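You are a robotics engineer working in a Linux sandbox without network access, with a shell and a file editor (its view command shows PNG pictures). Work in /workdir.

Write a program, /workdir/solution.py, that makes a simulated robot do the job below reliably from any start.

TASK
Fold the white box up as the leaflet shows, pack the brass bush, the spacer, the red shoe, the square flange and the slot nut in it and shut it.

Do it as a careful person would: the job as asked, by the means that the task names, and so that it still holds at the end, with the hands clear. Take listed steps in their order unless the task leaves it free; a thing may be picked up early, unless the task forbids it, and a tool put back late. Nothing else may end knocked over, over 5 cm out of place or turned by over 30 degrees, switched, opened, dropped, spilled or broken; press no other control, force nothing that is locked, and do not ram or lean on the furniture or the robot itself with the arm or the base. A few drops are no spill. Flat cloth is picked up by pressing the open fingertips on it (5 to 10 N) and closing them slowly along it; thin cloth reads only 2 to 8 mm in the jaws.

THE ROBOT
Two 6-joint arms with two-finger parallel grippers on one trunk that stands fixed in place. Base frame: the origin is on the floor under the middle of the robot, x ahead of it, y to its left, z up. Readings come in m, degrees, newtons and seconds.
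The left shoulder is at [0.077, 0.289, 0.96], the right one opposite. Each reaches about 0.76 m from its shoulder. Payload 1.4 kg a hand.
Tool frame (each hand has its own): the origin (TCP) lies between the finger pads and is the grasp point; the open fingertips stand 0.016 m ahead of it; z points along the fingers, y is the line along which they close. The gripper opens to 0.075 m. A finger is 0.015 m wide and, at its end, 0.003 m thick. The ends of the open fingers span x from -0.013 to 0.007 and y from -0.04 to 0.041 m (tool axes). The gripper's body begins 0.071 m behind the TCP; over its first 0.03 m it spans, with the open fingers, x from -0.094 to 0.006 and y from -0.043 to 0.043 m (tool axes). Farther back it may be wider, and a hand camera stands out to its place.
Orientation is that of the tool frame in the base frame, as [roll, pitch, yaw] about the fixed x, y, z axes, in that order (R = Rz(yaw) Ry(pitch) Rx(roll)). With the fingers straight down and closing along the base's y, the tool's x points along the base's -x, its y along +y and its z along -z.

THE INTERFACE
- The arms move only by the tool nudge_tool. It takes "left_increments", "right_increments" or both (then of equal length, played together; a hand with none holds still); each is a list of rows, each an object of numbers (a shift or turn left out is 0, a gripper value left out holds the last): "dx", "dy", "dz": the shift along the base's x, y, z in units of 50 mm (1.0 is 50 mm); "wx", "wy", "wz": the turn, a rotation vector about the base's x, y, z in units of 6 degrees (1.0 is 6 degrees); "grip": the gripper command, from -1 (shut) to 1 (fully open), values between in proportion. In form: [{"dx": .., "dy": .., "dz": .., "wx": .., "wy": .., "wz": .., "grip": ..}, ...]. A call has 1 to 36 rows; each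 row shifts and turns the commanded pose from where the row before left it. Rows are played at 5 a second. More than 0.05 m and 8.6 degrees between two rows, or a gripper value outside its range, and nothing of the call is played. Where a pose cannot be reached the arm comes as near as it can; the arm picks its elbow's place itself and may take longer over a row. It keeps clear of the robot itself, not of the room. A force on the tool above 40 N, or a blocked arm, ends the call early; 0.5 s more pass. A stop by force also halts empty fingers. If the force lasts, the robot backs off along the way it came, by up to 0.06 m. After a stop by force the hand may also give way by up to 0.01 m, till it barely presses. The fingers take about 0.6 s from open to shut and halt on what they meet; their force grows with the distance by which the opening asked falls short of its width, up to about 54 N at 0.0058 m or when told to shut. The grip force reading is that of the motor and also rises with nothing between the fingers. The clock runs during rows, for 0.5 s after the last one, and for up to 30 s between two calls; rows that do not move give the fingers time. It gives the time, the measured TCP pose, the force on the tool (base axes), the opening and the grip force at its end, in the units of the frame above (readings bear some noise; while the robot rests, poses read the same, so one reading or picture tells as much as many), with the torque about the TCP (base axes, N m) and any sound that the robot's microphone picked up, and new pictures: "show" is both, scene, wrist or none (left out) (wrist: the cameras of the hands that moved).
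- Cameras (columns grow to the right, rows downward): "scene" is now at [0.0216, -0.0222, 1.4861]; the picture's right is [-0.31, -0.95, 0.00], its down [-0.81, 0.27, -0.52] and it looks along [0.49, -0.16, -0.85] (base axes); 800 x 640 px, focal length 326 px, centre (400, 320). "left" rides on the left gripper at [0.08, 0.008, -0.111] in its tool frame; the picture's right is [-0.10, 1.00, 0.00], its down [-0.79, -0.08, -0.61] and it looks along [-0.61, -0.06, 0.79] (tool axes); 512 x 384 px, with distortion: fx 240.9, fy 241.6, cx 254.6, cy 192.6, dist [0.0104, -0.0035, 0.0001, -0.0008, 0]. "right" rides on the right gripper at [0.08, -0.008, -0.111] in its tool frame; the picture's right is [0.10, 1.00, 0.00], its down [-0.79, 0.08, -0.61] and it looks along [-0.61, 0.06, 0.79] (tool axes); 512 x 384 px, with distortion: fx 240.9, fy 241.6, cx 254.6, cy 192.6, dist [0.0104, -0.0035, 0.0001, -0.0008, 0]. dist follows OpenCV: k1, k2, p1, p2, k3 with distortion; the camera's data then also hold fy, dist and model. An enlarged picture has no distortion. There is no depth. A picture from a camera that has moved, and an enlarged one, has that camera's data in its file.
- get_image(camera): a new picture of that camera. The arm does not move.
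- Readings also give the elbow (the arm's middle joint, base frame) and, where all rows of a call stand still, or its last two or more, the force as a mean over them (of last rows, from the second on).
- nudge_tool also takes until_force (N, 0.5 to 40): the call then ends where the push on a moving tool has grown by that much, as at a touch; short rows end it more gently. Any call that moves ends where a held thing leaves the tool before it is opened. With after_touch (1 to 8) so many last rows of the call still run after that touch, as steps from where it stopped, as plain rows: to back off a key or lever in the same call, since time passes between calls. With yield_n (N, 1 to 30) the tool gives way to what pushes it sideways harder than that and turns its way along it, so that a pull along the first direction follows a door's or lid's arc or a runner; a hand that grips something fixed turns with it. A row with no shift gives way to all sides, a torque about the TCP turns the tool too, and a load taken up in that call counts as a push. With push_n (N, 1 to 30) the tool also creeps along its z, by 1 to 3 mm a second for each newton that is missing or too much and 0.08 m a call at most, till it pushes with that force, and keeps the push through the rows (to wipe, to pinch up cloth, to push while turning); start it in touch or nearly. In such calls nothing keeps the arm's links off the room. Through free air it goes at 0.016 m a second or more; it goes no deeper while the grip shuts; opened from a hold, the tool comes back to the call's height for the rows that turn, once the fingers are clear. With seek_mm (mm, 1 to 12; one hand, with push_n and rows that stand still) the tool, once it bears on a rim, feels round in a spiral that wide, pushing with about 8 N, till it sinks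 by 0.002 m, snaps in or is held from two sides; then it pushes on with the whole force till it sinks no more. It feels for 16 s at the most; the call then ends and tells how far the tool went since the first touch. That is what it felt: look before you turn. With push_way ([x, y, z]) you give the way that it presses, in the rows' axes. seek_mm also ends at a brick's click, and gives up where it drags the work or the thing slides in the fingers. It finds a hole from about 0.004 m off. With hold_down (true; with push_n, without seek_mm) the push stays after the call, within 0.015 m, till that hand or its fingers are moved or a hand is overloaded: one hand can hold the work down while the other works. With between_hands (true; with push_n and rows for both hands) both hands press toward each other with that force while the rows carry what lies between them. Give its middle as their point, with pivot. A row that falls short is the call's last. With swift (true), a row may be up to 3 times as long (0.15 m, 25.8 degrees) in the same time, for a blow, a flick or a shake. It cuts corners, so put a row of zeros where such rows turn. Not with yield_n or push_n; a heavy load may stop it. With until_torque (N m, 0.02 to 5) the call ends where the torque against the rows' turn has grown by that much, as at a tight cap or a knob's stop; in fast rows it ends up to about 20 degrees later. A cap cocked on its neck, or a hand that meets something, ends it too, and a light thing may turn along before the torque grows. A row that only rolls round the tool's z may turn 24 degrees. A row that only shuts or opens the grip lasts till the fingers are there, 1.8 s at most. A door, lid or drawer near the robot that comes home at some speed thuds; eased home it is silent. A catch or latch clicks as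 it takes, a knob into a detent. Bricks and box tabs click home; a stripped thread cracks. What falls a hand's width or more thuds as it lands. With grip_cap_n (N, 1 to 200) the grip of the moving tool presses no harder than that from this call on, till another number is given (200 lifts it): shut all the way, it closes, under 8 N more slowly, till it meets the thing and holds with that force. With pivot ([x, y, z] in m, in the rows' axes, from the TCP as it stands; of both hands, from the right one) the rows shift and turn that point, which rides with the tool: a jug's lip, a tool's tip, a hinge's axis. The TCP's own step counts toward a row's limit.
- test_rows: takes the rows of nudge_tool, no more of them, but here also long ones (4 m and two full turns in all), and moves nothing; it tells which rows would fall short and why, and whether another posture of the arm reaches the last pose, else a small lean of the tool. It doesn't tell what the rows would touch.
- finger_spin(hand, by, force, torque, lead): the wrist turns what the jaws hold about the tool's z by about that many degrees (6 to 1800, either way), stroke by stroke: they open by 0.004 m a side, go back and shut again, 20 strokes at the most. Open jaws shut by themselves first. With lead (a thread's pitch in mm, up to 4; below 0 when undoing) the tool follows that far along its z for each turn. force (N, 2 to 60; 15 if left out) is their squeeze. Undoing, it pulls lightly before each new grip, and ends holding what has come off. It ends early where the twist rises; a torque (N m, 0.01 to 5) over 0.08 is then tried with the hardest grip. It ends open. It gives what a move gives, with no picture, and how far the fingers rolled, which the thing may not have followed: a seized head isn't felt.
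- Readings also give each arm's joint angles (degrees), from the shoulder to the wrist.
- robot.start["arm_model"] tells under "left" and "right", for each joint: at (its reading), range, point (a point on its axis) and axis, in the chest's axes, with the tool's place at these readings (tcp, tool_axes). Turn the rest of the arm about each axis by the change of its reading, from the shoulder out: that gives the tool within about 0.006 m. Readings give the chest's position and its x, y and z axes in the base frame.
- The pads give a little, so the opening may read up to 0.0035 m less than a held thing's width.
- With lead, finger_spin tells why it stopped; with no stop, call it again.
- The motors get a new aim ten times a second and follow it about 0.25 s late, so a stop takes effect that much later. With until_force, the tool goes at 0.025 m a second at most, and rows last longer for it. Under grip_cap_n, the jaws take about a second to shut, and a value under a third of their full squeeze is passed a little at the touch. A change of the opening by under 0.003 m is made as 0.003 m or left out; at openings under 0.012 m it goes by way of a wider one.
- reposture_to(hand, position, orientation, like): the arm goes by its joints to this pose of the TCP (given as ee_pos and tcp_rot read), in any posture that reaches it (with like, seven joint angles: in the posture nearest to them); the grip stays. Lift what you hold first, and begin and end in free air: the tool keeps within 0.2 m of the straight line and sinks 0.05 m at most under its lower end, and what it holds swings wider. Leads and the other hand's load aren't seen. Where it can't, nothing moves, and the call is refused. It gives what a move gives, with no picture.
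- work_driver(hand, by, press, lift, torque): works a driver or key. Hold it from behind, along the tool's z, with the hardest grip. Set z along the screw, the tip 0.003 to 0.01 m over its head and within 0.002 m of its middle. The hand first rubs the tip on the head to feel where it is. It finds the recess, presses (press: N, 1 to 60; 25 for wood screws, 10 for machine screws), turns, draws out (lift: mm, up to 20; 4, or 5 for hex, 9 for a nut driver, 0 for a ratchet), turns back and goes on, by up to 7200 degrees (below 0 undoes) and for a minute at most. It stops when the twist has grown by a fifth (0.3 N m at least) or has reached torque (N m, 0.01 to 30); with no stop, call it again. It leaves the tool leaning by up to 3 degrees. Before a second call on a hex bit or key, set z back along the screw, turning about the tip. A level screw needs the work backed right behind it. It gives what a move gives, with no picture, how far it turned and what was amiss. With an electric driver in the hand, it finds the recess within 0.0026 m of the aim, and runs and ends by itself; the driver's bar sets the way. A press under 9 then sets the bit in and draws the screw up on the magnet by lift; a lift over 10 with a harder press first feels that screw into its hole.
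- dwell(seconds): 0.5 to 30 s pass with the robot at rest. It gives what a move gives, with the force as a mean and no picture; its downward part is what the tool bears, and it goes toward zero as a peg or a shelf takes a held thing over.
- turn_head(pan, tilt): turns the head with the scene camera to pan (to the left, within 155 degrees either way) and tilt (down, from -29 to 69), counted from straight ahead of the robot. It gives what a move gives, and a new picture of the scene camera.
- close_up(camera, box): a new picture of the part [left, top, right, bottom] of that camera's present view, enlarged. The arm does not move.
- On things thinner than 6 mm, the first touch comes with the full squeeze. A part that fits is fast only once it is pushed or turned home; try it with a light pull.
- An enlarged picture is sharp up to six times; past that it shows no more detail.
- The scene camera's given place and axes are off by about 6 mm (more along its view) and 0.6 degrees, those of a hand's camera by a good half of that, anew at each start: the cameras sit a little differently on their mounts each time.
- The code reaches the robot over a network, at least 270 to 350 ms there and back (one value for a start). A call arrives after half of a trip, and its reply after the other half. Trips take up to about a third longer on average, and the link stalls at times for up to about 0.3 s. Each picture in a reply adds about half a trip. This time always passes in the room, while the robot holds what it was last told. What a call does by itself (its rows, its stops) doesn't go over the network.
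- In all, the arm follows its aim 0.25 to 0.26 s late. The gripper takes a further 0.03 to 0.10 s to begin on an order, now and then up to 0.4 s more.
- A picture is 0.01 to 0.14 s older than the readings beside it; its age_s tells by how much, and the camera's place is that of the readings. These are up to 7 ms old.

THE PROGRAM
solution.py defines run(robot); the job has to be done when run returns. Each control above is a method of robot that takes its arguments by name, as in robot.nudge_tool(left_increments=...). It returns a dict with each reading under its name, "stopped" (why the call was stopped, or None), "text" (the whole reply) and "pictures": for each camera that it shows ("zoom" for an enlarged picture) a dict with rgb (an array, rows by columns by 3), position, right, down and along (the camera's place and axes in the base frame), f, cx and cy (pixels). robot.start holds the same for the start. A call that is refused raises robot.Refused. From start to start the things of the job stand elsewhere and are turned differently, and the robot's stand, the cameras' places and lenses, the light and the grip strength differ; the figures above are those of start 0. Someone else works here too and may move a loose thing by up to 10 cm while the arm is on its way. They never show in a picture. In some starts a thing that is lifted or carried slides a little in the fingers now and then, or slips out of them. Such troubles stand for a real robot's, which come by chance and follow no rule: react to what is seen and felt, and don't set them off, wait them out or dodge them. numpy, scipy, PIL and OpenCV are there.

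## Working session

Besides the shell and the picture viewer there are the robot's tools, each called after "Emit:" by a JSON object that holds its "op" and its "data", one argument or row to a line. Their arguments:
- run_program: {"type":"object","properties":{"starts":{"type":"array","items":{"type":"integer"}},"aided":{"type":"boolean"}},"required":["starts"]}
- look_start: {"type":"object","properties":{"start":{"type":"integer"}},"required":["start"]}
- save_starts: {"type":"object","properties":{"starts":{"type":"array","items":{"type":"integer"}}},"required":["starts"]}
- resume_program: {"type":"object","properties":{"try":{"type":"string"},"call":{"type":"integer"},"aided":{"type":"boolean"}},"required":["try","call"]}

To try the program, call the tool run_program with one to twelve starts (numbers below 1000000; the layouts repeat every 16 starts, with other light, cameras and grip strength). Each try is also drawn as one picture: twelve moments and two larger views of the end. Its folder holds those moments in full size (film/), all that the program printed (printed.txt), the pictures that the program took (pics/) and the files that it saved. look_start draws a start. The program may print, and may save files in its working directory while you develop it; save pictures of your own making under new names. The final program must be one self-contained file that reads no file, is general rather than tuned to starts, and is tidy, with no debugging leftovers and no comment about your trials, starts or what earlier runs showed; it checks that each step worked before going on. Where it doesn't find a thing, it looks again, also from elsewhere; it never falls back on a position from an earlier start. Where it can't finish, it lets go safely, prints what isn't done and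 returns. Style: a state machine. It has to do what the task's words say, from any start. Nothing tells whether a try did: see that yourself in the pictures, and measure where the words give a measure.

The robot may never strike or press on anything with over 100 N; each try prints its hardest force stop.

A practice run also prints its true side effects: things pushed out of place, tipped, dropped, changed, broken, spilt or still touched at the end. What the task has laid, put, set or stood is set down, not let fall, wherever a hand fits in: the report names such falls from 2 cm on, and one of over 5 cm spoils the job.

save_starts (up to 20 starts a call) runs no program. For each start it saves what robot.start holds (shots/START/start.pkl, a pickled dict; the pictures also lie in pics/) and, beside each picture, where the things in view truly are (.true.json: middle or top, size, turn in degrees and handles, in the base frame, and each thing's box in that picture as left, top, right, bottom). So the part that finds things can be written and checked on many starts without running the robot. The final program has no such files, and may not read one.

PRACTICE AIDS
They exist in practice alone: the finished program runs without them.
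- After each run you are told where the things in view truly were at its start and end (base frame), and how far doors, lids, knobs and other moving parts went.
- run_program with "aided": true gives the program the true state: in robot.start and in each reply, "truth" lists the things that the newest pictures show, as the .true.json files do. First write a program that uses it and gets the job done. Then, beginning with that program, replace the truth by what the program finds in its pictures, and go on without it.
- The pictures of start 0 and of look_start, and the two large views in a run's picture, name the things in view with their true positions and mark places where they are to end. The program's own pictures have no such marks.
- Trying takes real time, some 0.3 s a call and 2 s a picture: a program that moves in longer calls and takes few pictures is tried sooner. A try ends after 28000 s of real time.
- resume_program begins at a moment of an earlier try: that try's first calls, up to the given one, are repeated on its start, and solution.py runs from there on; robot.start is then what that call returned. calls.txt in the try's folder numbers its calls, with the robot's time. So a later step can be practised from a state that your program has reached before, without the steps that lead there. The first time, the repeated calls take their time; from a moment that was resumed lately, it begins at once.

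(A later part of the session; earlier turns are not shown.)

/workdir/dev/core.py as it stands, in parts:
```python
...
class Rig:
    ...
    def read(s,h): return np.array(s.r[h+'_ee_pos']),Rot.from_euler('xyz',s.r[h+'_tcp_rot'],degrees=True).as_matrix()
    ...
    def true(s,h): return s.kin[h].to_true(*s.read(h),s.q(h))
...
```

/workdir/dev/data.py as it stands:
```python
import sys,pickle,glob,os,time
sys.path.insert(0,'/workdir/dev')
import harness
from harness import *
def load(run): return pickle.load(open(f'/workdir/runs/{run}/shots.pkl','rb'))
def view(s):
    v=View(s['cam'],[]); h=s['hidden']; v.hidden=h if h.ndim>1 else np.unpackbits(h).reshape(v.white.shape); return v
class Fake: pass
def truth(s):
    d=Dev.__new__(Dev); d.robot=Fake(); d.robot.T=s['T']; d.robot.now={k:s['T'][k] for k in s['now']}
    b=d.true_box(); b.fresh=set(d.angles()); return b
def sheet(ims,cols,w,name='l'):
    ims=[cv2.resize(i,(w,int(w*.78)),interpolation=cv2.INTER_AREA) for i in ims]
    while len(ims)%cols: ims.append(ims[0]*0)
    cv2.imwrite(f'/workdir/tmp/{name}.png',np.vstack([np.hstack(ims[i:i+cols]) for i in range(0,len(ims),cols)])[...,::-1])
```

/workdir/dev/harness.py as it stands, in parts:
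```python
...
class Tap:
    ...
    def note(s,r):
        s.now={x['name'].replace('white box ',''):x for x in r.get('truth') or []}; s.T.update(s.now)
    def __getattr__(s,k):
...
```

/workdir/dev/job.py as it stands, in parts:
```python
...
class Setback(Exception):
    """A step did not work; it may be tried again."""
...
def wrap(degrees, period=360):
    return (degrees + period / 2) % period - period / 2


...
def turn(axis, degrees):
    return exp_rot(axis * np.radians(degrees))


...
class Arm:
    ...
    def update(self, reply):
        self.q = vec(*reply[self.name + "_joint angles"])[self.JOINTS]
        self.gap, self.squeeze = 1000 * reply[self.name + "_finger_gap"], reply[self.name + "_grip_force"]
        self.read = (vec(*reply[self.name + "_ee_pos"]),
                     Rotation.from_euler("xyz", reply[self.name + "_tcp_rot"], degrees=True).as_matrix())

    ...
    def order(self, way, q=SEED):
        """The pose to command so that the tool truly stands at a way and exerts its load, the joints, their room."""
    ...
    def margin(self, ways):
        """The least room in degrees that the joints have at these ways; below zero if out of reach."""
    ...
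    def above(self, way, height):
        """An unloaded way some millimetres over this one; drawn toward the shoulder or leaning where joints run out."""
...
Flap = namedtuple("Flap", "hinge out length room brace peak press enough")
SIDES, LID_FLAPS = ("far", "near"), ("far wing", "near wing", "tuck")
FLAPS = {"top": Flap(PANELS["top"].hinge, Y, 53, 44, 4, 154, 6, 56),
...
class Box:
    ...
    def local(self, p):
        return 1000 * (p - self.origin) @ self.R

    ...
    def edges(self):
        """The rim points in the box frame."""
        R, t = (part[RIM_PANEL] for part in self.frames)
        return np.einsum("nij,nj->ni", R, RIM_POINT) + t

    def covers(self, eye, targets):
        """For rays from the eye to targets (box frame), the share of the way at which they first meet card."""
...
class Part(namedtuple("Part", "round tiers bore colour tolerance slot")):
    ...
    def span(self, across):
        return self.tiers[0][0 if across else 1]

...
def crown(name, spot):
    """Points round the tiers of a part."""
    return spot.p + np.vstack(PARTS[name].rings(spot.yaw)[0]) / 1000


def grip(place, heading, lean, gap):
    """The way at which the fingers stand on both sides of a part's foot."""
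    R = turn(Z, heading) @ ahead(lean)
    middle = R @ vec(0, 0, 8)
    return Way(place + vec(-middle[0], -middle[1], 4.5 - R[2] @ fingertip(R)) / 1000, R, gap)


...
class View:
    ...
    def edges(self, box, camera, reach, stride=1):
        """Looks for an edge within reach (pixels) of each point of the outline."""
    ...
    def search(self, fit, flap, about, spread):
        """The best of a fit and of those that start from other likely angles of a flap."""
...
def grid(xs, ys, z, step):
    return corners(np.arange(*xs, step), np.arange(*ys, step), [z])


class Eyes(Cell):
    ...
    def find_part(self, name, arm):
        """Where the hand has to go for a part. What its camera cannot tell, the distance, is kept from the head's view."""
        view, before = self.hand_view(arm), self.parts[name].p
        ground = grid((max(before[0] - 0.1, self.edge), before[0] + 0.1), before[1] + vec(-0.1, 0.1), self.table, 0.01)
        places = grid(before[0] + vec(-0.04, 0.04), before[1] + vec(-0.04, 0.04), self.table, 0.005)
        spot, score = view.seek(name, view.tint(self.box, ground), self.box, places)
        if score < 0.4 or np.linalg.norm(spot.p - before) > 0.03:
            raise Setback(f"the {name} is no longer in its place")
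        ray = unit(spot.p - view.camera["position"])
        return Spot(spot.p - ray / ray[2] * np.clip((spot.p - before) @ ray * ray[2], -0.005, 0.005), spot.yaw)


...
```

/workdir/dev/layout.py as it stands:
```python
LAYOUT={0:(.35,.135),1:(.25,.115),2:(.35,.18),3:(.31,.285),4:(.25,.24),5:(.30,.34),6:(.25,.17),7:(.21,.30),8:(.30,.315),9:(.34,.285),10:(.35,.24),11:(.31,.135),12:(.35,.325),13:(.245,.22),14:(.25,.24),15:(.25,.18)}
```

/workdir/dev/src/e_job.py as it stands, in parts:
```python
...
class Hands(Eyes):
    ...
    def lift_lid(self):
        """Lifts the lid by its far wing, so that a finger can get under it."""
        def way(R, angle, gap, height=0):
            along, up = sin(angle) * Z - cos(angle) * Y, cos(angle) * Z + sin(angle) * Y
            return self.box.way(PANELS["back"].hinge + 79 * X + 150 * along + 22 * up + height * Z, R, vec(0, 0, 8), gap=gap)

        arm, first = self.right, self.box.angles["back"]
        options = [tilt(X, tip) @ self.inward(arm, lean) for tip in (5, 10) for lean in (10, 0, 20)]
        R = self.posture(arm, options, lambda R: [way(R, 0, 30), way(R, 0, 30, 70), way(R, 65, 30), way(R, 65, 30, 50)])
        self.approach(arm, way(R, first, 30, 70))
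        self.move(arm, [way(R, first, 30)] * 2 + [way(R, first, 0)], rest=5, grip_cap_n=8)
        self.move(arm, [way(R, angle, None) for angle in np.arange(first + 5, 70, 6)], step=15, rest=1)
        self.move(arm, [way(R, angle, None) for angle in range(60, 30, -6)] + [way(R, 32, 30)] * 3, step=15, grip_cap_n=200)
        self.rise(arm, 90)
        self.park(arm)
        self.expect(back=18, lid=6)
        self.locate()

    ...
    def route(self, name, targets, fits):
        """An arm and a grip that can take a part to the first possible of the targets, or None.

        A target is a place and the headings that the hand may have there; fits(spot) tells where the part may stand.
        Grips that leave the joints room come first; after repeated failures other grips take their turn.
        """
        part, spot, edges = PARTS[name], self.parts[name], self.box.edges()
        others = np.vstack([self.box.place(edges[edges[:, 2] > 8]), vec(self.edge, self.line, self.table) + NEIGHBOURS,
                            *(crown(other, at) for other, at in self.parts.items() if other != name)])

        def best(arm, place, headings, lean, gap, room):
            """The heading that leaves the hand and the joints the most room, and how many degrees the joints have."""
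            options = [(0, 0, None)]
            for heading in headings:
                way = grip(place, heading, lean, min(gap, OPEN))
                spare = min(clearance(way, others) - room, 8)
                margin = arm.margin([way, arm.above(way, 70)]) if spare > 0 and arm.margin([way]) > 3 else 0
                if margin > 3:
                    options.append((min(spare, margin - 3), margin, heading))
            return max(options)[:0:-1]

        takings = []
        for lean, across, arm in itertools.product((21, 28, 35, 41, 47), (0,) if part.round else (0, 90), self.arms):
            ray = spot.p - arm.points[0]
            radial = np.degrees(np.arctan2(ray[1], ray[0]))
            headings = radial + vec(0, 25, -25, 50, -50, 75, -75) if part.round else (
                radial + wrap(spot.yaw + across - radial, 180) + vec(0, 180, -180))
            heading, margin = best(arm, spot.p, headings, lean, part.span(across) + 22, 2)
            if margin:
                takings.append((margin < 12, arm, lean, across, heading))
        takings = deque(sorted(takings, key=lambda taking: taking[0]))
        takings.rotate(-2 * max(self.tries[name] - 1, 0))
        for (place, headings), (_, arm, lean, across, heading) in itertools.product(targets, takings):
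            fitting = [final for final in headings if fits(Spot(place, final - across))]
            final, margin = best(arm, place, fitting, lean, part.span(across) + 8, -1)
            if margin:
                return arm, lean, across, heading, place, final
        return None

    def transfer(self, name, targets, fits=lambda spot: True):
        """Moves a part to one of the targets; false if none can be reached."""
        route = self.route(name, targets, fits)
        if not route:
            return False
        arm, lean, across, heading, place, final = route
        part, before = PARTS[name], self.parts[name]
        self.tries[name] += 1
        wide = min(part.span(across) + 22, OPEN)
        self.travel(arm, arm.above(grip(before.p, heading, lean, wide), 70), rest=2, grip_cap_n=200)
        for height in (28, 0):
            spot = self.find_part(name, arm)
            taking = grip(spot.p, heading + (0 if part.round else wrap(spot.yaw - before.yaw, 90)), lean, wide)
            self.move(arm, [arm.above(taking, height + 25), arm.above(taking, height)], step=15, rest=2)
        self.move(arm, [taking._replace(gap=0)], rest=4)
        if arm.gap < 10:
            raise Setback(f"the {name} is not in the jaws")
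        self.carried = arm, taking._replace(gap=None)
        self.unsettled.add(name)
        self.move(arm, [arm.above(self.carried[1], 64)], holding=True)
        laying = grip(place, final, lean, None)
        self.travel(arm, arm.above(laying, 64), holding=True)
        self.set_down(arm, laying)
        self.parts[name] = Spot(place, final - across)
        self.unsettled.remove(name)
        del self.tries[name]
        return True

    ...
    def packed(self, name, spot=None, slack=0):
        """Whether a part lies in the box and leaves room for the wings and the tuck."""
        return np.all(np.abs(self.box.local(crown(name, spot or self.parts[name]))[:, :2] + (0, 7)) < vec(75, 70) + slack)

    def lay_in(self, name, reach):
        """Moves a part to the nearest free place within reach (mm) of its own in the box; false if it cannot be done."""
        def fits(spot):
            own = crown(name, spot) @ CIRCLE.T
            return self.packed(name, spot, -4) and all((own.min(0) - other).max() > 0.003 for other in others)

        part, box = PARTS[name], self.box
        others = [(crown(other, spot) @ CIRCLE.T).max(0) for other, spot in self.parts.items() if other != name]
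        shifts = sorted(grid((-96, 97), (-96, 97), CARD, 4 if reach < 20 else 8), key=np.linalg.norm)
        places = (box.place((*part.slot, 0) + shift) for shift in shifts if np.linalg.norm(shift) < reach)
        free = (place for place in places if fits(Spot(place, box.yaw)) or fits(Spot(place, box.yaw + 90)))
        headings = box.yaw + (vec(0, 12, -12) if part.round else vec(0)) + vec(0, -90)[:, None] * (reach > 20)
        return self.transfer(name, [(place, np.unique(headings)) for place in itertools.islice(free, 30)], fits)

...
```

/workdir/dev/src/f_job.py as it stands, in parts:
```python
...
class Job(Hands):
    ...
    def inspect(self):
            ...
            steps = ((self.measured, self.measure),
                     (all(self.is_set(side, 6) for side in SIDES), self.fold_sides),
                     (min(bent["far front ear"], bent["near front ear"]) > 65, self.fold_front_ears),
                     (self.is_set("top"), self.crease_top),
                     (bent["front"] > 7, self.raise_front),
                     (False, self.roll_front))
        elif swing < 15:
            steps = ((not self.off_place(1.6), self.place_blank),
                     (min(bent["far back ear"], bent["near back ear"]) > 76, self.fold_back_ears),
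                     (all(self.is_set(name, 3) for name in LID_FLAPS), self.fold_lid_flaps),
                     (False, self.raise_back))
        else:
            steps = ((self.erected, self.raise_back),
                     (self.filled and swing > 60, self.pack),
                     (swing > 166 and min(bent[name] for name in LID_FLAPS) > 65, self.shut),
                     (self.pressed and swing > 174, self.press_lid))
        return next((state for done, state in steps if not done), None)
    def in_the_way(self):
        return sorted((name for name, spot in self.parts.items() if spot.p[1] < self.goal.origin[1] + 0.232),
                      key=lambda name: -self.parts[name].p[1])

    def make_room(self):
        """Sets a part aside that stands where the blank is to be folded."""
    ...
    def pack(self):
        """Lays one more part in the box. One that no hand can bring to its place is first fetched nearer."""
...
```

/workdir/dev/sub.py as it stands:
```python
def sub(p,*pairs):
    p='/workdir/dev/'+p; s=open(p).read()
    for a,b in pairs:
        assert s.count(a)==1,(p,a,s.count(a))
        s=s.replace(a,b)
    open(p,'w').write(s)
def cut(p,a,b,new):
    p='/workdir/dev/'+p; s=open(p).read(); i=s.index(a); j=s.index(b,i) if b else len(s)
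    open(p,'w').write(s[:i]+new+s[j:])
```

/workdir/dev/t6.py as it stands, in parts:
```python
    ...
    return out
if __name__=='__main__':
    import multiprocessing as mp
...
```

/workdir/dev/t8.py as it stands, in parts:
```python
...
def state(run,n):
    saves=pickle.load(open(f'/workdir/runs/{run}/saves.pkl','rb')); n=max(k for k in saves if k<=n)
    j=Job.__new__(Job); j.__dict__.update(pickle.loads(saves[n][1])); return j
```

View /workdir/runs/127_start48/film.png

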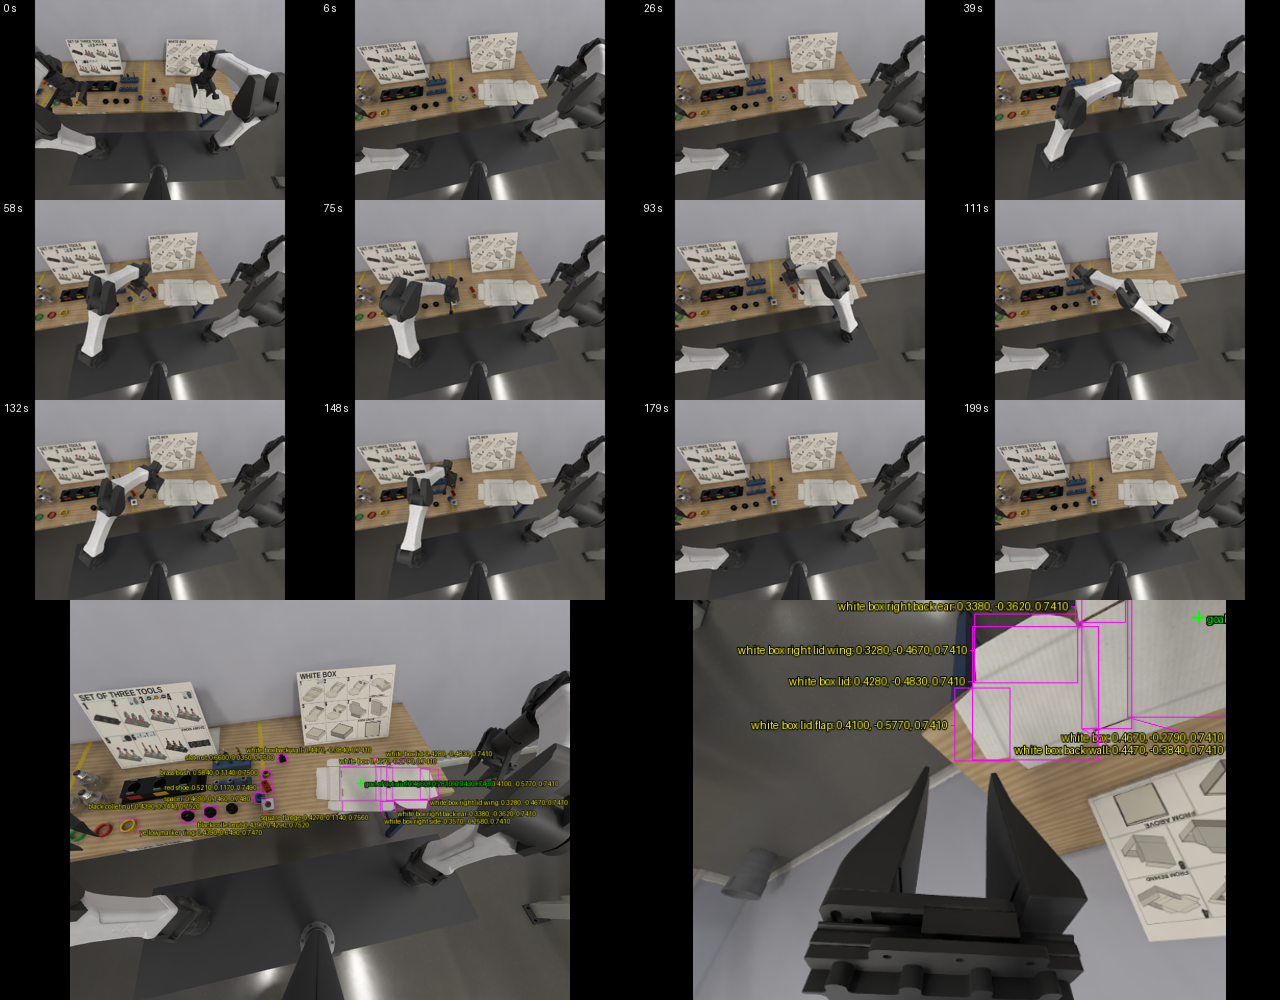

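```bash
cd /workdir/dev; cat t8.py | head -30; grep -h "^route slot nut" ../runs/1*_start32/log.txt ../runs/1*_start16/log.txt ../runs/1*_start0/log.txt | head -20
```

```text
from data import *
def draw(v,box,cam=None):
    im=v.camera['rgb'].copy(); im=cv2.resize(im,None,fx=2,fy=2,interpolation=cv2.INTER_CUBIC)
    e=v.edges(box,cam or v.camera,2); uv=project(cam or v.camera,e.points)
    for (x,y),c in zip(uv*2+.5,e.clear): cv2.circle(im,(int(x),int(y)),1,(0,255,0) if c>.3 else (255,0,0),-1)
    return im
def state(run,n):
    saves=pickle.load(open(f'/workdir/runs/{run}/saves.pkl','rb')); n=max(k for k in saves if k<=n)
    j=Job.__new__(Job); j.__dict__.update(pickle.loads(saves[n][1])); return j
route slot nut ('left', 47, 0, 8, -20) 5.8
route slot nut ('right', 35, 90, 69, -1) 4.0grep: ../runs/1*_start0/log.txt: No such file or directory
```

```bash
cd /workdir/dev; cat > t9.py <<'EOF'
from t8 import *
j=state('127_start48',69); print(j.edge,j.line,j.goal.origin,{k:(v.p*1000,round(v.yaw)) for k,v in j.parts.items()})
spot=j.parts['slot nut']
for arm in j.arms:
  ray=spot.p-arm.points[0]; radial=np.degrees(np.arctan2(ray[1],ray[0]))
  for across in(0,90):
    h=radial+wrap(spot.yaw+across-radial,180)
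    for lean in(28,35,41,47,53):
      w=grip(spot.p,h,lean,52); o,q,room=arm.order(w); print(arm.name,across,round(h),lean,q.round(),round(room,1),round(arm.margin([w,arm.above(w,70)]),1))
EOF
python3 t9.py; python3 -c "
exec(open('layout.py').read()); print(str(LAYOUT)[:600])"; ls ../shots
```

```text
0.3520000000000002 0.132 [ 0.4 -0.1  0.7] {'brass bush': (array([581.3, 117. , 740. ]), 0), 'spacer': (array([466.8, 148.3, 740. ]), 0), 'red shoe': (array([517. , 119.3, 740. ]), 21), 'square flange': (array([424.8, 117.9, 740. ]), 3), 'slot nut': (array([655. ,  37.5, 740. ]), 9)}
left 0 9 28 [ 26.  82.  24.  48. 104.  30.] -1.0 -1.0
left 0 9 35 [ 27.  82.  25.  42. 108.  29.] -1.0 -1.0
left 0 9 41 [ 28.  82.  26.  36. 112.  28.] -1.0 -1.0
left 0 9 47 [ 29.  84.  26.  31. 116.  27.] 2.9 2.9
left 0 9 53 [ 30.  76.  46.  13. 119.  25.] 13.1 11.6
left 90 -81 28 [ 20.  82.  23.  56.  65. -57.] -1.0 -1.0
left 90 -81 35 [ 19.  81.  26.  51.  59. -56.] -1.0 -1.0
left 90 -81 41 [ 17.  81.  28.  46.  54. -55.] -1.0 -1.0
left 90 -81 47 [ 16.  81.  31.  39.  49. -53.] -1.0 -1.0
left 90 -81 53 [ 15.  96.   2.  51.  43. -53.] -1.0 -1.0
right 0 9 28 [30. 82. 23. 43. 98. 20.] -1.0 -1.0
right 0 9 35 [ 31.  82.  24.  36. 100.  19.] -1.0 -1.0
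right 0 9 41 [ 32.  83.  26.  30. 103.  19.] -1.0 -1.0
right 0 9 47 [ 32.  85.  23.  25. 105.  18.] 1.7 1.7
right 0 9 53 [ 33.  77.  45.   6. 107.  16.] 12.5 11.4
right 90 99 28 [ 26.  82.  23.  57.  61. -68.] -1.0 -1.0
right 90 99 35 [ 24.  81.  25.  53.  55. -67.] -1.0 -1.0
right 90 99 41 [ 23.  81.  27.  49.  49. -66.] -1.0 -1.0
right 90 99 47 [ 21.  81.  29.  44.  43. -64.] -1.0 -1.0
right 90 99 53 [ 20.  81.  33.  33.  38. -59.] -1.0 -1.0
{0: (0.35, 0.135), 1: (0.25, 0.115), 2: (0.35, 0.18), 3: (0.31, 0.285), 4: (0.25, 0.24), 5: (0.3, 0.34), 6: (0.25, 0.17), 7: (0.21, 0.3), 8: (0.3, 0.315), 9: (0.34, 0.285), 10: (0.35, 0.24), 11: (0.31, 0.135), 12: (0.35, 0.325), 13: (0.245, 0.22), 14: (0.25, 0.24), 15: (0.25, 0.18)}
0
1
10
11
12
13
14
15
2
3
4
5
6
7
8
9
```

```bash
cd /workdir/dev; cat > t10.py <<'EOF'
from t8 import *
import json
j=state('127_start48',69)
for a in j.arms: a.errors[:]=0
def room(name,p,yaw,leans,skews):
    part=PARTS[name]; best=-1
    for arm in j.arms:
        ray=p-arm.points[0]; radial=np.degrees(np.arctan2(ray[1],ray[0]))
        hs=[radial] if part.round else [radial+wrap(yaw+ac-radial,180)+s for ac in(0,90) for s in skews]
        for h in hs:
            for lean in leans:
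                w=grip(p,h,lean,52); best=max(best,arm.margin([w]))
    return best
for L in range(16):
    T={}
    for f in glob.glob(f'/workdir/shots/{L}/**/*.true.json',recursive=True):
        d=json.load(open(f)); d=d if isinstance(d,list) else d.get('things',d)
        T.update({t['name']:t for t in d})
    o=[]
    for n in PARTS:
        t=T[n]; p=vec(*t['centre'][:2],.74)
        if min(np.linalg.norm((p-a.points[0])[:2]) for a in j.arms)>.57:
            o.append(f"{n.split()[-1]}{(p[:2]*1000).round()} {room(n,p,t['yaw'],(47,),(0,)):.0f}/{room(n,p,t['yaw'],(51,),(0,)):.0f}/{room(n,p,t['yaw'],(51,),(0,15,-15)):.0f}")
    print(L,LAYOUT[L] if 'LAYOUT' in dir() else '',*o)
# moves by the other worker
for d in sorted(glob.glob('/workdir/runs/1[12]*')):
    if not os.path.exists(d+'/log.txt') or 'no longer' not in open(d+'/log.txt').read(): continue
    S=load(os.path.basename(d)); 
    for a,b in zip(S,S[1:]):
        if b['n']-a['n']<4:
            for n in PARTS:
                if n in a['T'] and n in b['T'] and np.linalg.norm(np.subtract(a['T'][n]['centre'],b['T'][n]['centre']))>.02 and b['kind']!='scene': print(os.path.basename(d),b['n'],n,a['T'][n]['centre'],b['T'][n]['centre'],a['T'][n]['yaw'],b['T'][n]['yaw'])
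EOF
python3 t10.py
```

```text
0 (0.35, 0.135) nut[660.  35.] 7/13/19
1 (0.25, 0.115) spacer[608.  77.] 32/35/35
2 (0.35, 0.18) spacer[606.  35.] 29/32/32
3 (0.31, 0.285) shoe[613.  77.] 30/32/34 nut[670. 150.] 15/18/24
4 (0.25, 0.24)
5 (0.3, 0.34) bush[660. 283.] 31/33/33
6 (0.25, 0.17)
7 (0.21, 0.3)
8 (0.3, 0.315) spacer[714. 116.] 7/14/14
9 (0.34, 0.285) bush[666. 275.] 29/32/32 spacer[654. 152.] 28/31/31
10 (0.35, 0.24) spacer[647. 194.] 31/34/34 shoe[640.  26.] 21/24/25
11 (0.31, 0.135) spacer[564.  21.] 35/38/38
12 (0.35, 0.325) bush[665. 299.] 30/32/32 spacer[622. 190.] 36/38/38
13 (0.245, 0.22) spacer[640.  74.] 26/29/29
14 (0.25, 0.24)
15 (0.25, 0.18) spacer[603.  45.] 31/33/33
120_start35 484 brass bush [0.487, 0.131, 0.75] [0.502, 0.075, 0.75] 132.0 133.0
120_start36 73 spacer [0.512, 0.018, 0.748] [0.534, 0.097, 0.748] 39.0 38.0
121_start44 448 red shoe [0.548, 0.212, 0.749] [0.618, 0.225, 0.749] 56.0 53.0
127_start54 45 square flange [0.466, 0.123, 0.748] [0.529, 0.135, 0.748] -84.0 -80.0
```

```bash
cd /workdir/dev; nproc; python3 - <<'EOF'
exec(open('/workdir/dev/sub.py').read())
cut('src/e_job.py','    def lay_in(self',None,'''    def roomy(self, name, room):
        """A test of whether a part, at a spot, stays some millimetres clear of the other parts."""
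        others = [(crown(other, spot) @ CIRCLE.T).max(0) for other, spot in self.parts.items() if other != name]
        return lambda spot: ((crown(name, spot) @ CIRCLE.T).min(0) - others).max(1).min() > room / 1000

    def lay_in(self, name, reach):
        """Moves a part to the nearest free place within reach (mm) of its own in the box; false if there is none."""
        def fits(spot):
            return self.packed(name, spot, -4) and roomy(spot)

        part, box, roomy = PARTS[name], self.box, self.roomy(name, 3)
        shifts = sorted(grid((-96, 97), (-96, 97), CARD, 4 if reach < 20 else 8), key=np.linalg.norm)
        places = (box.place((*part.slot, 0) + shift) for shift in shifts if np.linalg.norm(shift) < reach)
        free = (place for place in places if fits(Spot(place, box.yaw)) or fits(Spot(place, box.yaw + 90)))
        headings = box.yaw + (vec(0, 12, -12) if part.round else vec(0)) + vec(0, -90)[:, None] * (reach > 20)
        return self.transfer(name, [(place, np.unique(headings)) for place in itertools.islice(free, 30)], fits)

    def set_aside(self, name, places):
        """Moves a part to the first of the places that has room for it; false if it cannot be done."""
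        return self.transfer(name, [(place, (0, -20, 20, -40)) for place in places], self.roomy(name, 8))
''')
sub('src/e_job.py',
('def transfer(self, name, targets, fits=lambda spot: True):','def transfer(self, name, targets, fits):'),
('''        for lean, across, arm in itertools.product((21, 28, 35, 41, 47), (0,) if part.round else (0, 90), self.arms):
            ray = spot.p - arm.points[0]
            radial = np.degrees(np.arctan2(ray[1], ray[0]))
            headings = radial + vec(0, 25, -25, 50, -50, 75, -75) if part.round else (
                radial + wrap(spot.yaw + across - radial, 180) + vec(0, 180, -180))
            heading, margin = best(arm, spot.p, headings, lean, part.span(across) + 22, 2)
            if margin:
                takings.append((margin < 12, arm, lean, across, heading))
''','''        for lean, across, arm in itertools.product((21, 28, 35, 41, 47, 51), (0,) if part.round else (0, 90), self.arms):
            ray = spot.p - arm.points[0]
            radial = np.degrees(np.arctan2(ray[1], ray[0]))
            square = radial + wrap(spot.yaw + across - radial, 180)
            choices = [radial + vec(0, 25, -25, 50, -50, 75, -75)] if part.round else [
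                square + vec(0, 180, -180), square + vec(15, -15)]
            for askew, headings in enumerate(choices):
                heading, margin = best(arm, spot.p, headings, lean, part.span(across) + 22, 2)
                if margin:
                    takings.append(((margin < 12) + (lean > 50) + 2 * askew, arm, lean, across, heading))
'''),
('''        Grips that leave the joints room come first; after repeated failures other grips take their turn.
''','''        Square grips that leave the joints room come first; after repeated failures other grips take their turn.
'''))
sub('src/f_job.py',
('''        return sorted((name for name, spot in self.parts.items() if spot.p[1] < self.goal.origin[1] + 0.232),
                      key=lambda name: -self.parts[name].p[1])
''','''        """The parts that stand where the blank or the hands will be; none is in the way in the far left corner."""
        places = {name: 1000 * (spot.p - self.goal.origin) for name, spot in self.parts.items()}
        return sorted((name for name, (x, y, _) in places.items() if y < (140 if x > 200 else 232)),
                      key=lambda name: -places[name][1])
'''))
EOF
cat > t11.py <<'EOF'
import os
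os.environ['OMP_NUM_THREADS']=os.environ['OPENBLAS_NUM_THREADS']='1'
from t8 import *
import json,multiprocessing as mp,time
cv2.setNumThreads(1)
exec(open('layout.py').read())
RUNS=[os.path.basename(d) for d in sorted(glob.glob('/workdir/runs/12[0127]_*')) if os.path.exists(d+'/saves.pkl')]
class P(Job):
    def find_parts(s): pass
    def transfer(s,name,targets,fits):
        r=s.route(name,targets,fits)
        if not r: return False
        arm,lean,across,heading,place,final=r
        s.parts[name]=Spot(place+s.rng.normal(0,.0015,3)*(1,1,0),final-across); s.story.append(f'{name.split()[-1][:3]}:{arm.name[0]}{lean}'); return True
def sim(a):
    L,seed=a; rng=np.random.default_rng(100*L+seed); t0=time.time()
    j=state(RUNS[rng.integers(len(RUNS))],300); j.__class__=P; j.rng=rng; j.story=[]; j.tries=Counter(); j.unsettled=set()
    T={}
    for f in glob.glob(f'/workdir/shots/{L}/**/*.true.json',recursive=True):
        d=json.load(open(f)); d=d if isinstance(d,list) else d.get('things',d); T.update({t['name']:t for t in d})
    off=rng.normal(0,.004,2); j.edge,j.line=LAYOUT[L]+off; j.table=.74
    j.goal=Box(np.clip(0.41,j.edge+.088,j.edge+.18),min(-.11,j.line-.26),2,.74)
    b=T['white box']; j.box=Box(*(b['centre'][:2]+off),wrap(b['yaw']-180),.74)
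    j.parts={n:Spot(vec(*(T[n]['centre'][:2]+off),.74),T[n]['yaw']) for n in PARTS}
    def disturb(rad):
        for _ in range(99):
            n=list(PARTS)[rng.integers(5)]; an=rng.uniform(0,360); p=j.parts[n].p+rng.uniform(.05,.1)*vec(cos(an),sin(an),0); sp=Spot(p,j.parts[n].yaw)
            if j.roomy(n,10)(sp) and p[0]>j.edge+.04 and p[0]<j.edge+.36 and p[1]<j.line-.02 and np.linalg.norm(j.box.edges()[:,:2]-j.box.local(p)[:2],axis=1).min()>35 and np.isinf(j.box.covers(j.box.local(p+Z),j.box.local(p[None])))[0] and min(np.linalg.norm((p-a.points[0])[:2]) for a in j.arms)<.665:
                j.parts[n]=sp; j.story.append(f'<{n.split()[-1]} {(p[:2]*1000).round()}>'); return
    try:
        if seed%3==1: disturb(.1)
        for _ in range(12):
            if not j.in_the_way(): break
            j.make_room()
        else: raise Setback('loop')
        j.story.append('|')
        j.box=Box(*(j.goal.origin[:2]+rng.uniform(-.012,.018,2)),2+rng.uniform(-5,4),.74,{**dict.fromkeys(PANELS,90.),'floor':0,'back':42,'lid':6,'tuck':55,'far wing':96,'near wing':96,'far back ear':85,'near back ear':85})
        if seed%3==2: disturb(.1)
        for _ in range(16):
            if j.pack()==j.shut: break
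        else: raise Setback('loop')
        res='ok'
    except Setback as e: res='FAIL '+str(e)+str({k:((v.p[:2]*1000).round(),round(v.yaw)) for k,v in j.parts.items()})
    return f"L{L}/{seed} {' '.join(j.story)} {time.time()-t0:.0f}s {res}"
if __name__=='__main__':
    jobs=eval(sys.argv[1])
    with mp.Pool(4) as p:
        for r in p.imap(sim,jobs): print(r,flush=True)
EOF
python3 -c "import harness"; time python3 t11.py "[(L,0) for L in range(16)]"
```

```text
2
L0/0 fla:l21 sho:l35 bus:l21 | bus:l35 spa:r41 sho:l21 fla:r28 nut:l51 29s ok
L1/0 spa:l35 nut:r21 fla:l21 bus:r28 | bus:l21 spa:r21 fla:l21 sho:l21 nut:r21 23s ok
L2/0 sho:l21 fla:l21 spa:l41 bus:l35 | bus:l41 spa:l28 spa:r21 sho:l21 fla:l28 nut:l35 40s ok
L3/0 fla:l21 sho:r47 bus:l21 | bus:l21 spa:l35 sho:l21 fla:l21 nut:l47 32s ok
L4/0 fla:l21 nut:l21 spa:l21 bus:l21 | bus:l21 spa:l28 sho:l41 fla:l21 nut:l21 28s ok
L5/0 | bus:l35 spa:r28 sho:l21 fla:l21 nut:l35 21s ok
L6/0 spa:l21 fla:l21 bus:l21 nut:l21 sho:l41 | bus:l21 spa:r21 sho:l28 fla:l21 nut:l28 35s ok
L7/0 spa:l21 | bus:l21 spa:l21 sho:l21 fla:l21 nut:l21 21s ok
L8/0 | bus:l35 spa:l47 spa:l21 sho:l21 fla:l21 nut:l21 28s ok
L9/0 sho:l21 nut:l21 | bus:l47 spa:l35 sho:l21 fla:l21 nut:l28 26s ok
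L10/0 bus:l21 fla:l21 | bus:l21 spa:l28 sho:l35 fla:l21 nut:l21 28s ok
L11/0 spa:l35 nut:r21 fla:l21 sho:l21 | bus:l21 spa:r21 sho:l21 fla:l21 nut:r21 30s ok
L12/0 | bus:l28 spa:l28 sho:l21 fla:l21 nut:l21 21s ok
L13/0 sho:l21 bus:l21 nut:l21 | bus:l21 spa:l35 sho:l21 fla:l21 nut:l28 24s ok
L14/0 bus:l21 spa:l21 fla:l21 | bus:l21 spa:r21 sho:l21 fla:l21 nut:l21 19s ok
L15/0 nut:l21 fla:l21 sho:l21 | bus:l21 spa:l35 sho:l21 fla:l21 nut:l21 15s ok
real	1m52.639s
user	3m37.857s
sys	0m1.003s
```

```bash
cd /workdir/dev; sed -i 's/mp.Pool(4)/mp.Pool(2)/' t11.py; (python3 t11.py "[(L,s) for s in (1,2,4,5) for L in range(16)]" > ../tmp/plan.txt 2>&1 &) ; sed -n '/== fold_sides/,/== fold_front_ears/p' ../runs/127_start55/log.txt | cut -c1-150 | head -75
```

```text
== fold_sides 108 250.6
110 by r [ 377.9 -123.7] 4.3 [0.98] box[ 5 -5  1] -0  | 
111 touch:1066 r [142 -49  -1] [ 67 -49   5] g74.8 F [  0   0 -11] ft12 box[ 5 -5  1] -0   
112 curl:1144 r [140 -50  -2] [ 66 -50   4] g74.4 F [  3   0 -17] ft19 box[ 5 -5  1] -0   
113 curl:1153 r [139 -50  -1] [ 74 -50   2] g65.6/9 F [ -2   0 -17] ft16 box[ 8 -5  1] -0   
114 curl:1165 r [ 77 -48   3] [126 -48  29] g56.0/0 F [-9  0 -7] ft13 box[ 6 -5  1] -0 far=3  
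115 curl:1172 r [ 68 -48  60] [140 -48  77] g74.4 F [ 0  0 -1] ft2 box[ 3 -5  1] -0   
117 by r [ 375.9 -125. ] 4.2 [0.98] box[ 5 -3  1] -0  | 
118 touch:1066 r [142 -50  -1] [ 68 -50   3] g74.4 F [ 0  0 -7] ft8 box[ 5 -3  1] -0   
119 touch:1066 r [142 -51  -1] [ 68 -50   3] g74.4 F [  0   0 -11] ft12 box[ 5 -3  1] -0   
120 curl:1144 r [141 -51  -2] [ 67 -50   4] g74.0 F [  2   0 -17] ft17 box[ 5 -3  1] -0   
121 curl:1153 r [140 -51  -2] [ 73 -51   1] g66.4/8 F [ -2   0 -16] ft17 box[ 8 -4  1] -0   
122 curl:1165 r [ 74 -48   4] [122 -49  36] g57.6/4 F [ -7   0 -12] ft13 box[ 3 -3  1] -0 far=48  
123 curl:1172 r [ 66 -50  60] [138 -50  81] g74.8 F [0 0 1] ft3 box[ 2 -3  1] -0 far=20  
125 by r [ 372.4 -123.8] 4.0 [0.98] box[ 5 -5  1] 0  | 
126 touch:1066 r [139 -50  -2] [ 64 -50   3] g74.4 F [ 0  0 -6] ft10 box[ 5 -5  1] 0   
127 touch:1066 r [139 -50  -2] [ 65 -50   3] g74.4 F [  0   0 -10] ft15 box[ 5 -5  1] 0   
128 curl:1144 r [138 -51  -1] [ 64 -51   4] g74.4 F [  3   0 -16] ft18 box[ 5 -5  1] 0   
129 curl:1153 r [137 -49  -2] [ 71 -49   1] g65.6/9 F [ -2   0 -16] ft20 box[ 9 -5  1] 0   
130 curl:1165 r [ 72 -48   6] [108 -49  38] g48.0/5 F [-10   0 -10] ft15 box[ 1 -5  1] 0 far=79  
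131 curl:1172 r [ 65 -50  58] [135 -50  84] g75.2 F [-2  0  4] ft4 box[ 0 -5  1] 0 far=39  
133 by r [ 367.1 -125.8] 3.6 [0.99] box[ 6 -4  1] 0  | 
134 touch:1066 r [131 -51  -1] [ 57 -50   3] g74.8 F [ 0  0 -7] ft10 box[ 6 -4  1] 0   
135 touch:1066 r [132 -52  -2] [ 57 -51   3] g74.8 F [  0   0 -11] ft14 box[ 6 -4  1] 0   
136 curl:1144 r [130 -52  -1] [ 56 -52   3] g74.4 F [  2   1 -14] ft17 box[ 6 -4  1] 0   
137 curl:1153 r [124 -51  -1] [ 62 -51   2] g62.8/2 F [ -2   0 -16] ft17 box[ 8 -4  1] 0 far=44  
138 curl:1165 r [ 67 -49  10] [ 76 -49  19] g12.0/7 F [ -8   1 -16] ft15 box[ 6 -3  1] 0 far=139 fB=-6 fF=-6  
139 curl:1172 r [ 56 -49  59] [127 -48  86] g75.2 F [0 0 0] ft3 box[ 5 -3  1] 0 far=76 fB=-0 fF=-0  
141 by r [ 366.4 -125.1] 3.9 [0.98] box[ 5 -3  1] 0  | 
143 by r [ 365.3 -124.8] 3.9 [0.98] box[ 6 -4  1] 0  | 
144 touch:1066 r [-141  -49    0] [-66 -49   4] g74.8 F [  1   0 -12] ft13 box[ 6 -4  1] 0   
145 curl:1144 r [-141  -50   -2] [-67 -50   3] g74.4 F [ -2   1 -19] ft22 box[ 6 -4  1] 0   
146 curl:1153 r [-139  -50   -1] [-76 -50   1] g63.2/2 F [  2   0 -13] ft14 box[ 3 -4  1] 0   
147 curl:1165 r [-75 -51   5] [-123  -50   34] g55.6/0 F [  5   0 -13] ft13 box[11 -5  1] 0   
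148 curl:1172 r [-68 -49  57] [-140  -49   77] g74.8 F [1 0 5] ft3 box[11 -5  1] 0   
150 by r [ 371.2 -124.7] 3.8 [0.98] box[ 5 -5  1] 0  | 
151 touch:1066 r [-142  -50   -2] [-68 -50   3] g74.8 F [ 1  0 -4] ft13 box[ 5 -5  1] 0   
152 touch:1066 r [-142  -50   -2] [-67 -50   3] g74.8 F [  1   0 -11] ft19 box[ 5 -5  1] 0   
153 curl:1144 r [-142  -49   -2] [-68 -49   3] g74.4 F [ -2   0 -19] ft20 box[ 5 -5  1] 0   
154 curl:1153 r [-137  -49   -1] [-76 -49   1] g61.2/2 F [  2   0 -15] ft7 box[ 3 -5  1] 0   
155 curl:1165 r [-71 -51   5] [-118  -51   32] g54.0/0 F [  4   1 -14] ft17 box[16 -4  1] 0   
156 curl:1172 r [-68 -48  59] [-140  -49   79] g74.8 F [ 0  0 -1] ft2 box[16 -4  1] 0   
158 by r [ 381.5 -124.3] 3.9 [0.98] box[ 5 -4  1] 0  | 
159 touch:1066 r [-142  -50   -1] [-68 -50   4] g74.4 F [ 1  0 -8] ft4 box[ 5 -4  1] 0   
160 touch:1066 r [-142  -50   -1] [-67 -50   4] g74.4 F [  2   0 -15] ft6 box[ 5 -4  1] 0   
161 curl:1144 r [-142  -51   -2] [-68 -51   3] g74.4 F [ -2   1 -16] ft17 box[ 5 -4  1] 0   
162 curl:1153 r [-137  -50   -2] [-77 -50   1] g60.4/1 F [  2   0 -14] ft8 box[ 3 -4  1] 0   
163 curl:1165 r [-70 -51   5] [-112  -51   31] g50.0/0 F [  3   1 -15] ft15 box[18 -4  1] 0 far=75  
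164 curl:1172 r [-68 -49  60] [-140  -50   81] g74.8 F [ 0  0 -3] ft3 box[18 -4  1] 0   
166 by r [ 393.8 -122.9] 4.1 [0.98] box[ 6 -5  1] -0  | 
167 touch:1066 r [-141  -49    0] [-67 -49   5] g74.8 F [  2   0 -13] ft2 box[ 6 -5  1] -0   
168 curl:1144 r [-142  -50   -2] [-68 -50   3] g74.4 F [ -2   0 -16] ft15 box[ 6 -5  1] -0   
169 curl:1153 r [-137  -50   -2] [-76 -51   0] g60.8/2 F [  2   0 -12] ft7 box[ 4 -4  1] -0   
170 curl:1165 r [-67 -50   5] [-110  -51   31] g50.4/0 F [  3   1 -14] ft17 box[21 -4  1] -0 near=1  
171 curl:1172 r [-71 -51  60] [-143  -51   81] g75.2 F [1 0 1] ft3 box[21 -4  1] -0   
173 by r [ 408.6 -120.3] 4.3 [0.98] box[ 6 -5  1] -0  | 
174 touch:1066 r [-142  -50   -1] [-67 -50   4] g75.2 F [ 1  0 -9] ft2 box[ 6 -5  1] -0   
175 curl:1144 r [-143  -50   -2] [-69 -50   3] g74.4 F [ -2   1 -17] ft15 box[ 6 -5  1] -0   
176 curl:1153 r [-137  -51   -2] [-77 -52   0] g60.4/0 F [  2   1 -11] ft8 box[ 4 -5  1] -0   
177 curl:1165 r [-63 -49   5] [-108  -50   32] g52.4/0 F [  1   0 -17] ft17 box[21 -2  1] -0   
178 curl:1172 r [-70 -52  60] [-141  -52   82] g74.8 F [ 0  0 -1] ft4 box[19 -3  1] -0   
180 by r [ 422.2 -117.7] 4.3 [0.98] box[ 5 -5  1] -0  | 
181 touch:1066 r [-142  -50   -2] [-67 -50   3] g74.8 F [ 1  0 -4] ft3 box[ 5 -5  1] -0   
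182 touch:1066 r [-142  -51   -2] [-67 -51   3] g74.8 F [  1   0 -10] ft11 box[ 5 -5  1] -0   
183 curl:1144 r [-141  -50   -2] [-67 -51   3] g74.4 F [ -2   1 -15] ft17 box[ 5 -5  1] -0   
184 curl:1153 r [-137  -52   -2] [-75 -52   0] g61.6/2 F [  2   1 -12] ft11 box[ 3 -5  1] -0   
185 curl:1165 r [-71 -52   6] [-113  -52   35] g50.8/0 F [  5   1 -13] ft15 box[17 -5  1] -0 near=0  
186 curl:1172 r [-68 -51  57] [-139  -52   81] g75.2 F [1 0 2] ft3 box[15 -5  1] -0   
188 by r [ 432.8 -117.6] 4.5 [0.97] box[ 5 -5  1] -0  | 
SETBACK the box has left its place
== recover 188 434.8
189 let_go:1414 r [-60 -49  76] [-135  -50   77] g75.2 F [ 0  0 -1] ft2 box[ 5 -5  1] -0   
== inspect 190 438.8
192 locate [ 432.1 -117.2] 4.3 [0.99] box[ 6 -5  1] -0  | 
194 parts [0.15, 0.76, 0.28, 0.31, 0.35, 0.92, 0.96, 0.93, 1.0, 0.95] 
```

```bash
cd /workdir/runs; cat > ../dev/t12.py <<'EOF'
import glob,re,os
for f in sorted(glob.glob('/workdir/runs/1[12]*/log.txt')):
    run=f.split('/')[-2]
    if int(run[:3])<117: continue
    L=open(f).read().split('\n'); st=None; out=[]; ang={'far':0,'near':0}; x=0
    for i,l in enumerate(L):
        if l.startswith('== '): st=l.split()[1]
        if st!='fold_sides': continue
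        if ' by r' in l: x=float(re.search(r'\[ *([-\d.]+)',l)[1])
        if ' curl:' in l and ' touch:' in L[i-1]:
            v=[list(map(int,g.split())) for g in re.findall(r'\[([-\d ]+)\]',l)[:3]]; side='far' if v[0][0]>0 else 'near'
            m=re.search(r'g([\d.]+)/(\d+)',L[i+1]); a0=ang[side]
            for k in(1,2,3):
                if ' curl:' in L[i+k]:
                    for s,a in re.findall(r' (far|near)=(-?\d+)',L[i+k]): ang[s]=int(a)
            o,n=sorted(v[:2],key=lambda p:-abs(p[0]))
            if a0<8 and m: out.append(f"{side[0]}{x:.0f}:dz{o[2]-n[2]},F{-v[2][2]},s{m[2]}{'+' if ang[side]>a0+5 else '-'}")
    if out: print(run,*out)
EOF
python3 ../dev/t12.py; cat ../tmp/plan.txt | cut -c1-250
```

```text
117_start32 f439:dz-5,F18,s8+ n443:dz-9,F14,s14+
117_start38 f423:dz-6,F18,s8+ n428:dz-4,F21,s8- n425:dz-4,F19,s13+
117_start40 f419:dz-6,F22,s8+ n410:dz-7,F19,s15+
117_start41 f442:dz-5,F18,s13+ n447:dz-8,F14,s11+
120_start34 f450:dz-5,F19,s8+
120_start35 f418:dz-5,F19,s9+ n421:dz-9,F14,s12+
120_start36 f412:dz-6,F20,s9+ n412:dz-5,F20,s9+
120_start37 f407:dz-5,F18,s14+ n400:dz-8,F17,s14+
121_start42 f442:dz-6,F20,s9+ f439:dz-5,F18,s10+ n430:dz-8,F15,s8+
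121_start43 f406:dz-4,F19,s10+ n399:dz-8,F13,s12+
121_start44 f451:dz-5,F18,s10- f455:dz-5,F17,s7+ n465:dz-9,F18,s13+
121_start45 f412:dz-5,F19,s10+ n396:dz-5,F21,s8- n405:dz-5,F23,s6- n414:dz-5,F20,s2- n429:dz-5,F19,s10- n435:dz-5,F17,s10+
122_start46 f410:dz-5,F18,s9+ n418:dz-5,F22,s5+
122_start47 f422:dz-5,F19,s12+ n429:dz-5,F21,s8+
122_start50 f442:dz-5,F21,s9+ n448:dz-9,F15,s9+
122_start53 f409:dz-5,F18,s10+ n404:dz-8,F16,s12+
127_start49 f420:dz-5,F19,s12+ n402:dz-5,F20,s4+
127_start54 f418:dz-5,F17,s15+ n418:dz-5,F18,s6+
127_start55 f378:dz-6,F17,s9- f376:dz-6,F17,s8+ n365:dz-5,F19,s2- n371:dz-5,F19,s2- n382:dz-5,F16,s1- n394:dz-5,F16,s2- n409:dz-5,F17,s0- n422:dz-5,F15,s2- n382:dz-5,F16,s0- n397:dz-5,F14,s2- n408:dz-5,F14,s2- n417:dz-5,F17,s1+
L0/1 <shoe [594. -66.]> fla:l21 bus:l21 sho:l51 | bus:l28 spa:r35 sho:l28 fla:r21 nut:l51 15s ok
L1/1 <nut [544.  12.]> spa:l35 nut:r28 fla:l21 bus:r21 | bus:r21 spa:r21 fla:l28 sho:l21 nut:r21 13s ok
L2/1 <spacer [550.   6.]> sho:l21 fla:l21 spa:l28 bus:l35 | bus:l41 spa:l35 sho:l21 fla:l21 nut:l28 15s ok
L3/1 <shoe [649. 100.]> fla:l21 bus:l21 | bus:l21 spa:l28 sho:l47 sho:l21 fla:l21 nut:l41 16s ok
L4/1 <nut [553.  65.]> fla:l21 nut:l28 spa:l21 bus:l21 | bus:l21 spa:l35 sho:l21 fla:l21 nut:l28 15s ok
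L5/1 <nut [624. 233.]> | bus:l35 spa:l28 sho:l21 fla:l21 nut:l28 11s ok
```

```bash
cd /workdir/runs; cat > ../dev/t12.py <<'EOF'
import glob,re,os,sys
for f in sorted(glob.glob('/workdir/runs/1[123]*/log.txt')):
    run=f.split('/')[-2]
    if int(run[:3])<int(sys.argv[1]): continue
    L=open(f).read().split('\n'); st=None; out=[]; ang=dict.fromkeys(('far','near','fW','nW','tuck','top'),0); x=0
    for i,l in enumerate(L):
        if l.startswith('== '): st=l.split()[1]
        if ' by ' in l:
            for s,a in re.findall(r' (far|near|fW|nW|tuck|top)=(-?\d+)',l): ang[s]=int(a)
        if ' curl:' in l and ' touch:' in L[i-1]:
            v=[list(map(int,g.split())) for g in re.findall(r'\[([-\d ]+)\]',l)[:3]]
            side=('far' if v[0][0]>0 else 'near') if st=='fold_sides' else 'top' if st!='fold_lid_flaps' else 'tuck' if abs(v[0][0])<30 else 'fW' if v[0][0]>0 else 'nW'
            m=re.search(r'g([\d.]+)/(\d+)',L[i+1]); a0=ang[side]
            for k in range(1,7):
                if ' curl:' not in L[i+k] and ' by ' not in L[i+k]: break
                for s,a in re.findall(r' (far|near|fW|nW|tuck|top)=(-?\d+)',L[i+k]): ang[s]=int(a)
            o,n=sorted(v[:2],key=lambda p:-abs(p[0] if side not in('tuck','top') else p[1]))
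            if a0<8 and m and side in sys.argv[2].split(','): out.append(f"{side}:dz{o[2]-n[2]},s{m[2]}{'+' if ang[side]>a0+5 else '-'}")
    if out: print(run,*out)
EOF
python3 ../dev/t12.py 117 fW,nW,tuck,top
```

```text
117_start32 top:dz-3,s12- fW:dz-5,s9- fW:dz-5,s11+ nW:dz-7,s14+ tuck:dz-4,s13+ tuck:dz-3,s7+
117_start38 top:dz-4,s4- top:dz-4,s9- fW:dz-5,s9+ nW:dz-4,s15+ tuck:dz-4,s10+
117_start40 top:dz-5,s4- fW:dz-5,s9+
117_start41 top:dz-4,s5- top:dz-5,s3- fW:dz-5,s11+ nW:dz-8,s13+ tuck:dz-3,s7+
120_start35 top:dz-5,s2- top:dz-4,s3- fW:dz-5,s8+ nW:dz-5,s0- nW:dz-5,s11- nW:dz-5,s13+ tuck:dz-4,s7+
120_start36 top:dz-4,s6- top:dz-3,s7- top:dz-3,s11-
120_start37 top:dz-4,s2- top:dz-4,s8- fW:dz-6,s13+ fW:dz-6,s8+ nW:dz-5,s8+ tuck:dz-3,s12+
121_start42 top:dz-3,s10- fW:dz-5,s4+ nW:dz-8,s12- nW:dz-8,s14+ tuck:dz-3,s8- tuck:dz-4,s8+
121_start43 top:dz-4,s5- fW:dz-5,s6+ nW:dz-5,s9- nW:dz-8,s9- nW:dz-9,s13+ tuck:dz-3,s10- tuck:dz-4,s8+
121_start44 top:dz-4,s6- fW:dz-5,s11- fW:dz-4,s8- fW:dz-4,s9+ nW:dz-8,s10- nW:dz-9,s13+ tuck:dz-3,s8+
121_start45 top:dz-5,s3- fW:dz-6,s12- fW:dz-6,s13+ nW:dz-5,s11+ tuck:dz-5,s7- tuck:dz-3,s13+
122_start46 top:dz-4,s8- fW:dz-5,s12+ fW:dz-5,s8+ nW:dz-5,s14+ nW:dz-5,s13- tuck:dz-4,s9+
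122_start47 top:dz-4,s5- top:dz-3,s15-
122_start50 top:dz-3,s11- fW:dz-5,s8+ nW:dz-8,s14+ tuck:dz-3,s7+
122_start53 top:dz-4,s3- fW:dz-5,s8- fW:dz-5,s10+ nW:dz-9,s12- nW:dz-8,s15+ tuck:dz-4,s10+
124_start47 top:dz-4,s7- top:dz-4,s6-
125_start47 top:dz-4,s4-
127_start49 top:dz-4,s7+ fW:dz-5,s10- fW:dz-6,s8+ nW:dz-4,s12+ tuck:dz-3,s13+
127_start54 top:dz-4,s5- fW:dz-5,s9+ nW:dz-4,s8+ tuck:dz-3,s8+
127_start55 top:dz-5,s4- fW:dz-5,s10- fW:dz-5,s7+ nW:dz-4,s7- nW:dz-4,s8+ tuck:dz-3,s8- tuck:dz-3,s8- tuck:dz-4,s7- tuck:dz-5,s7+
```

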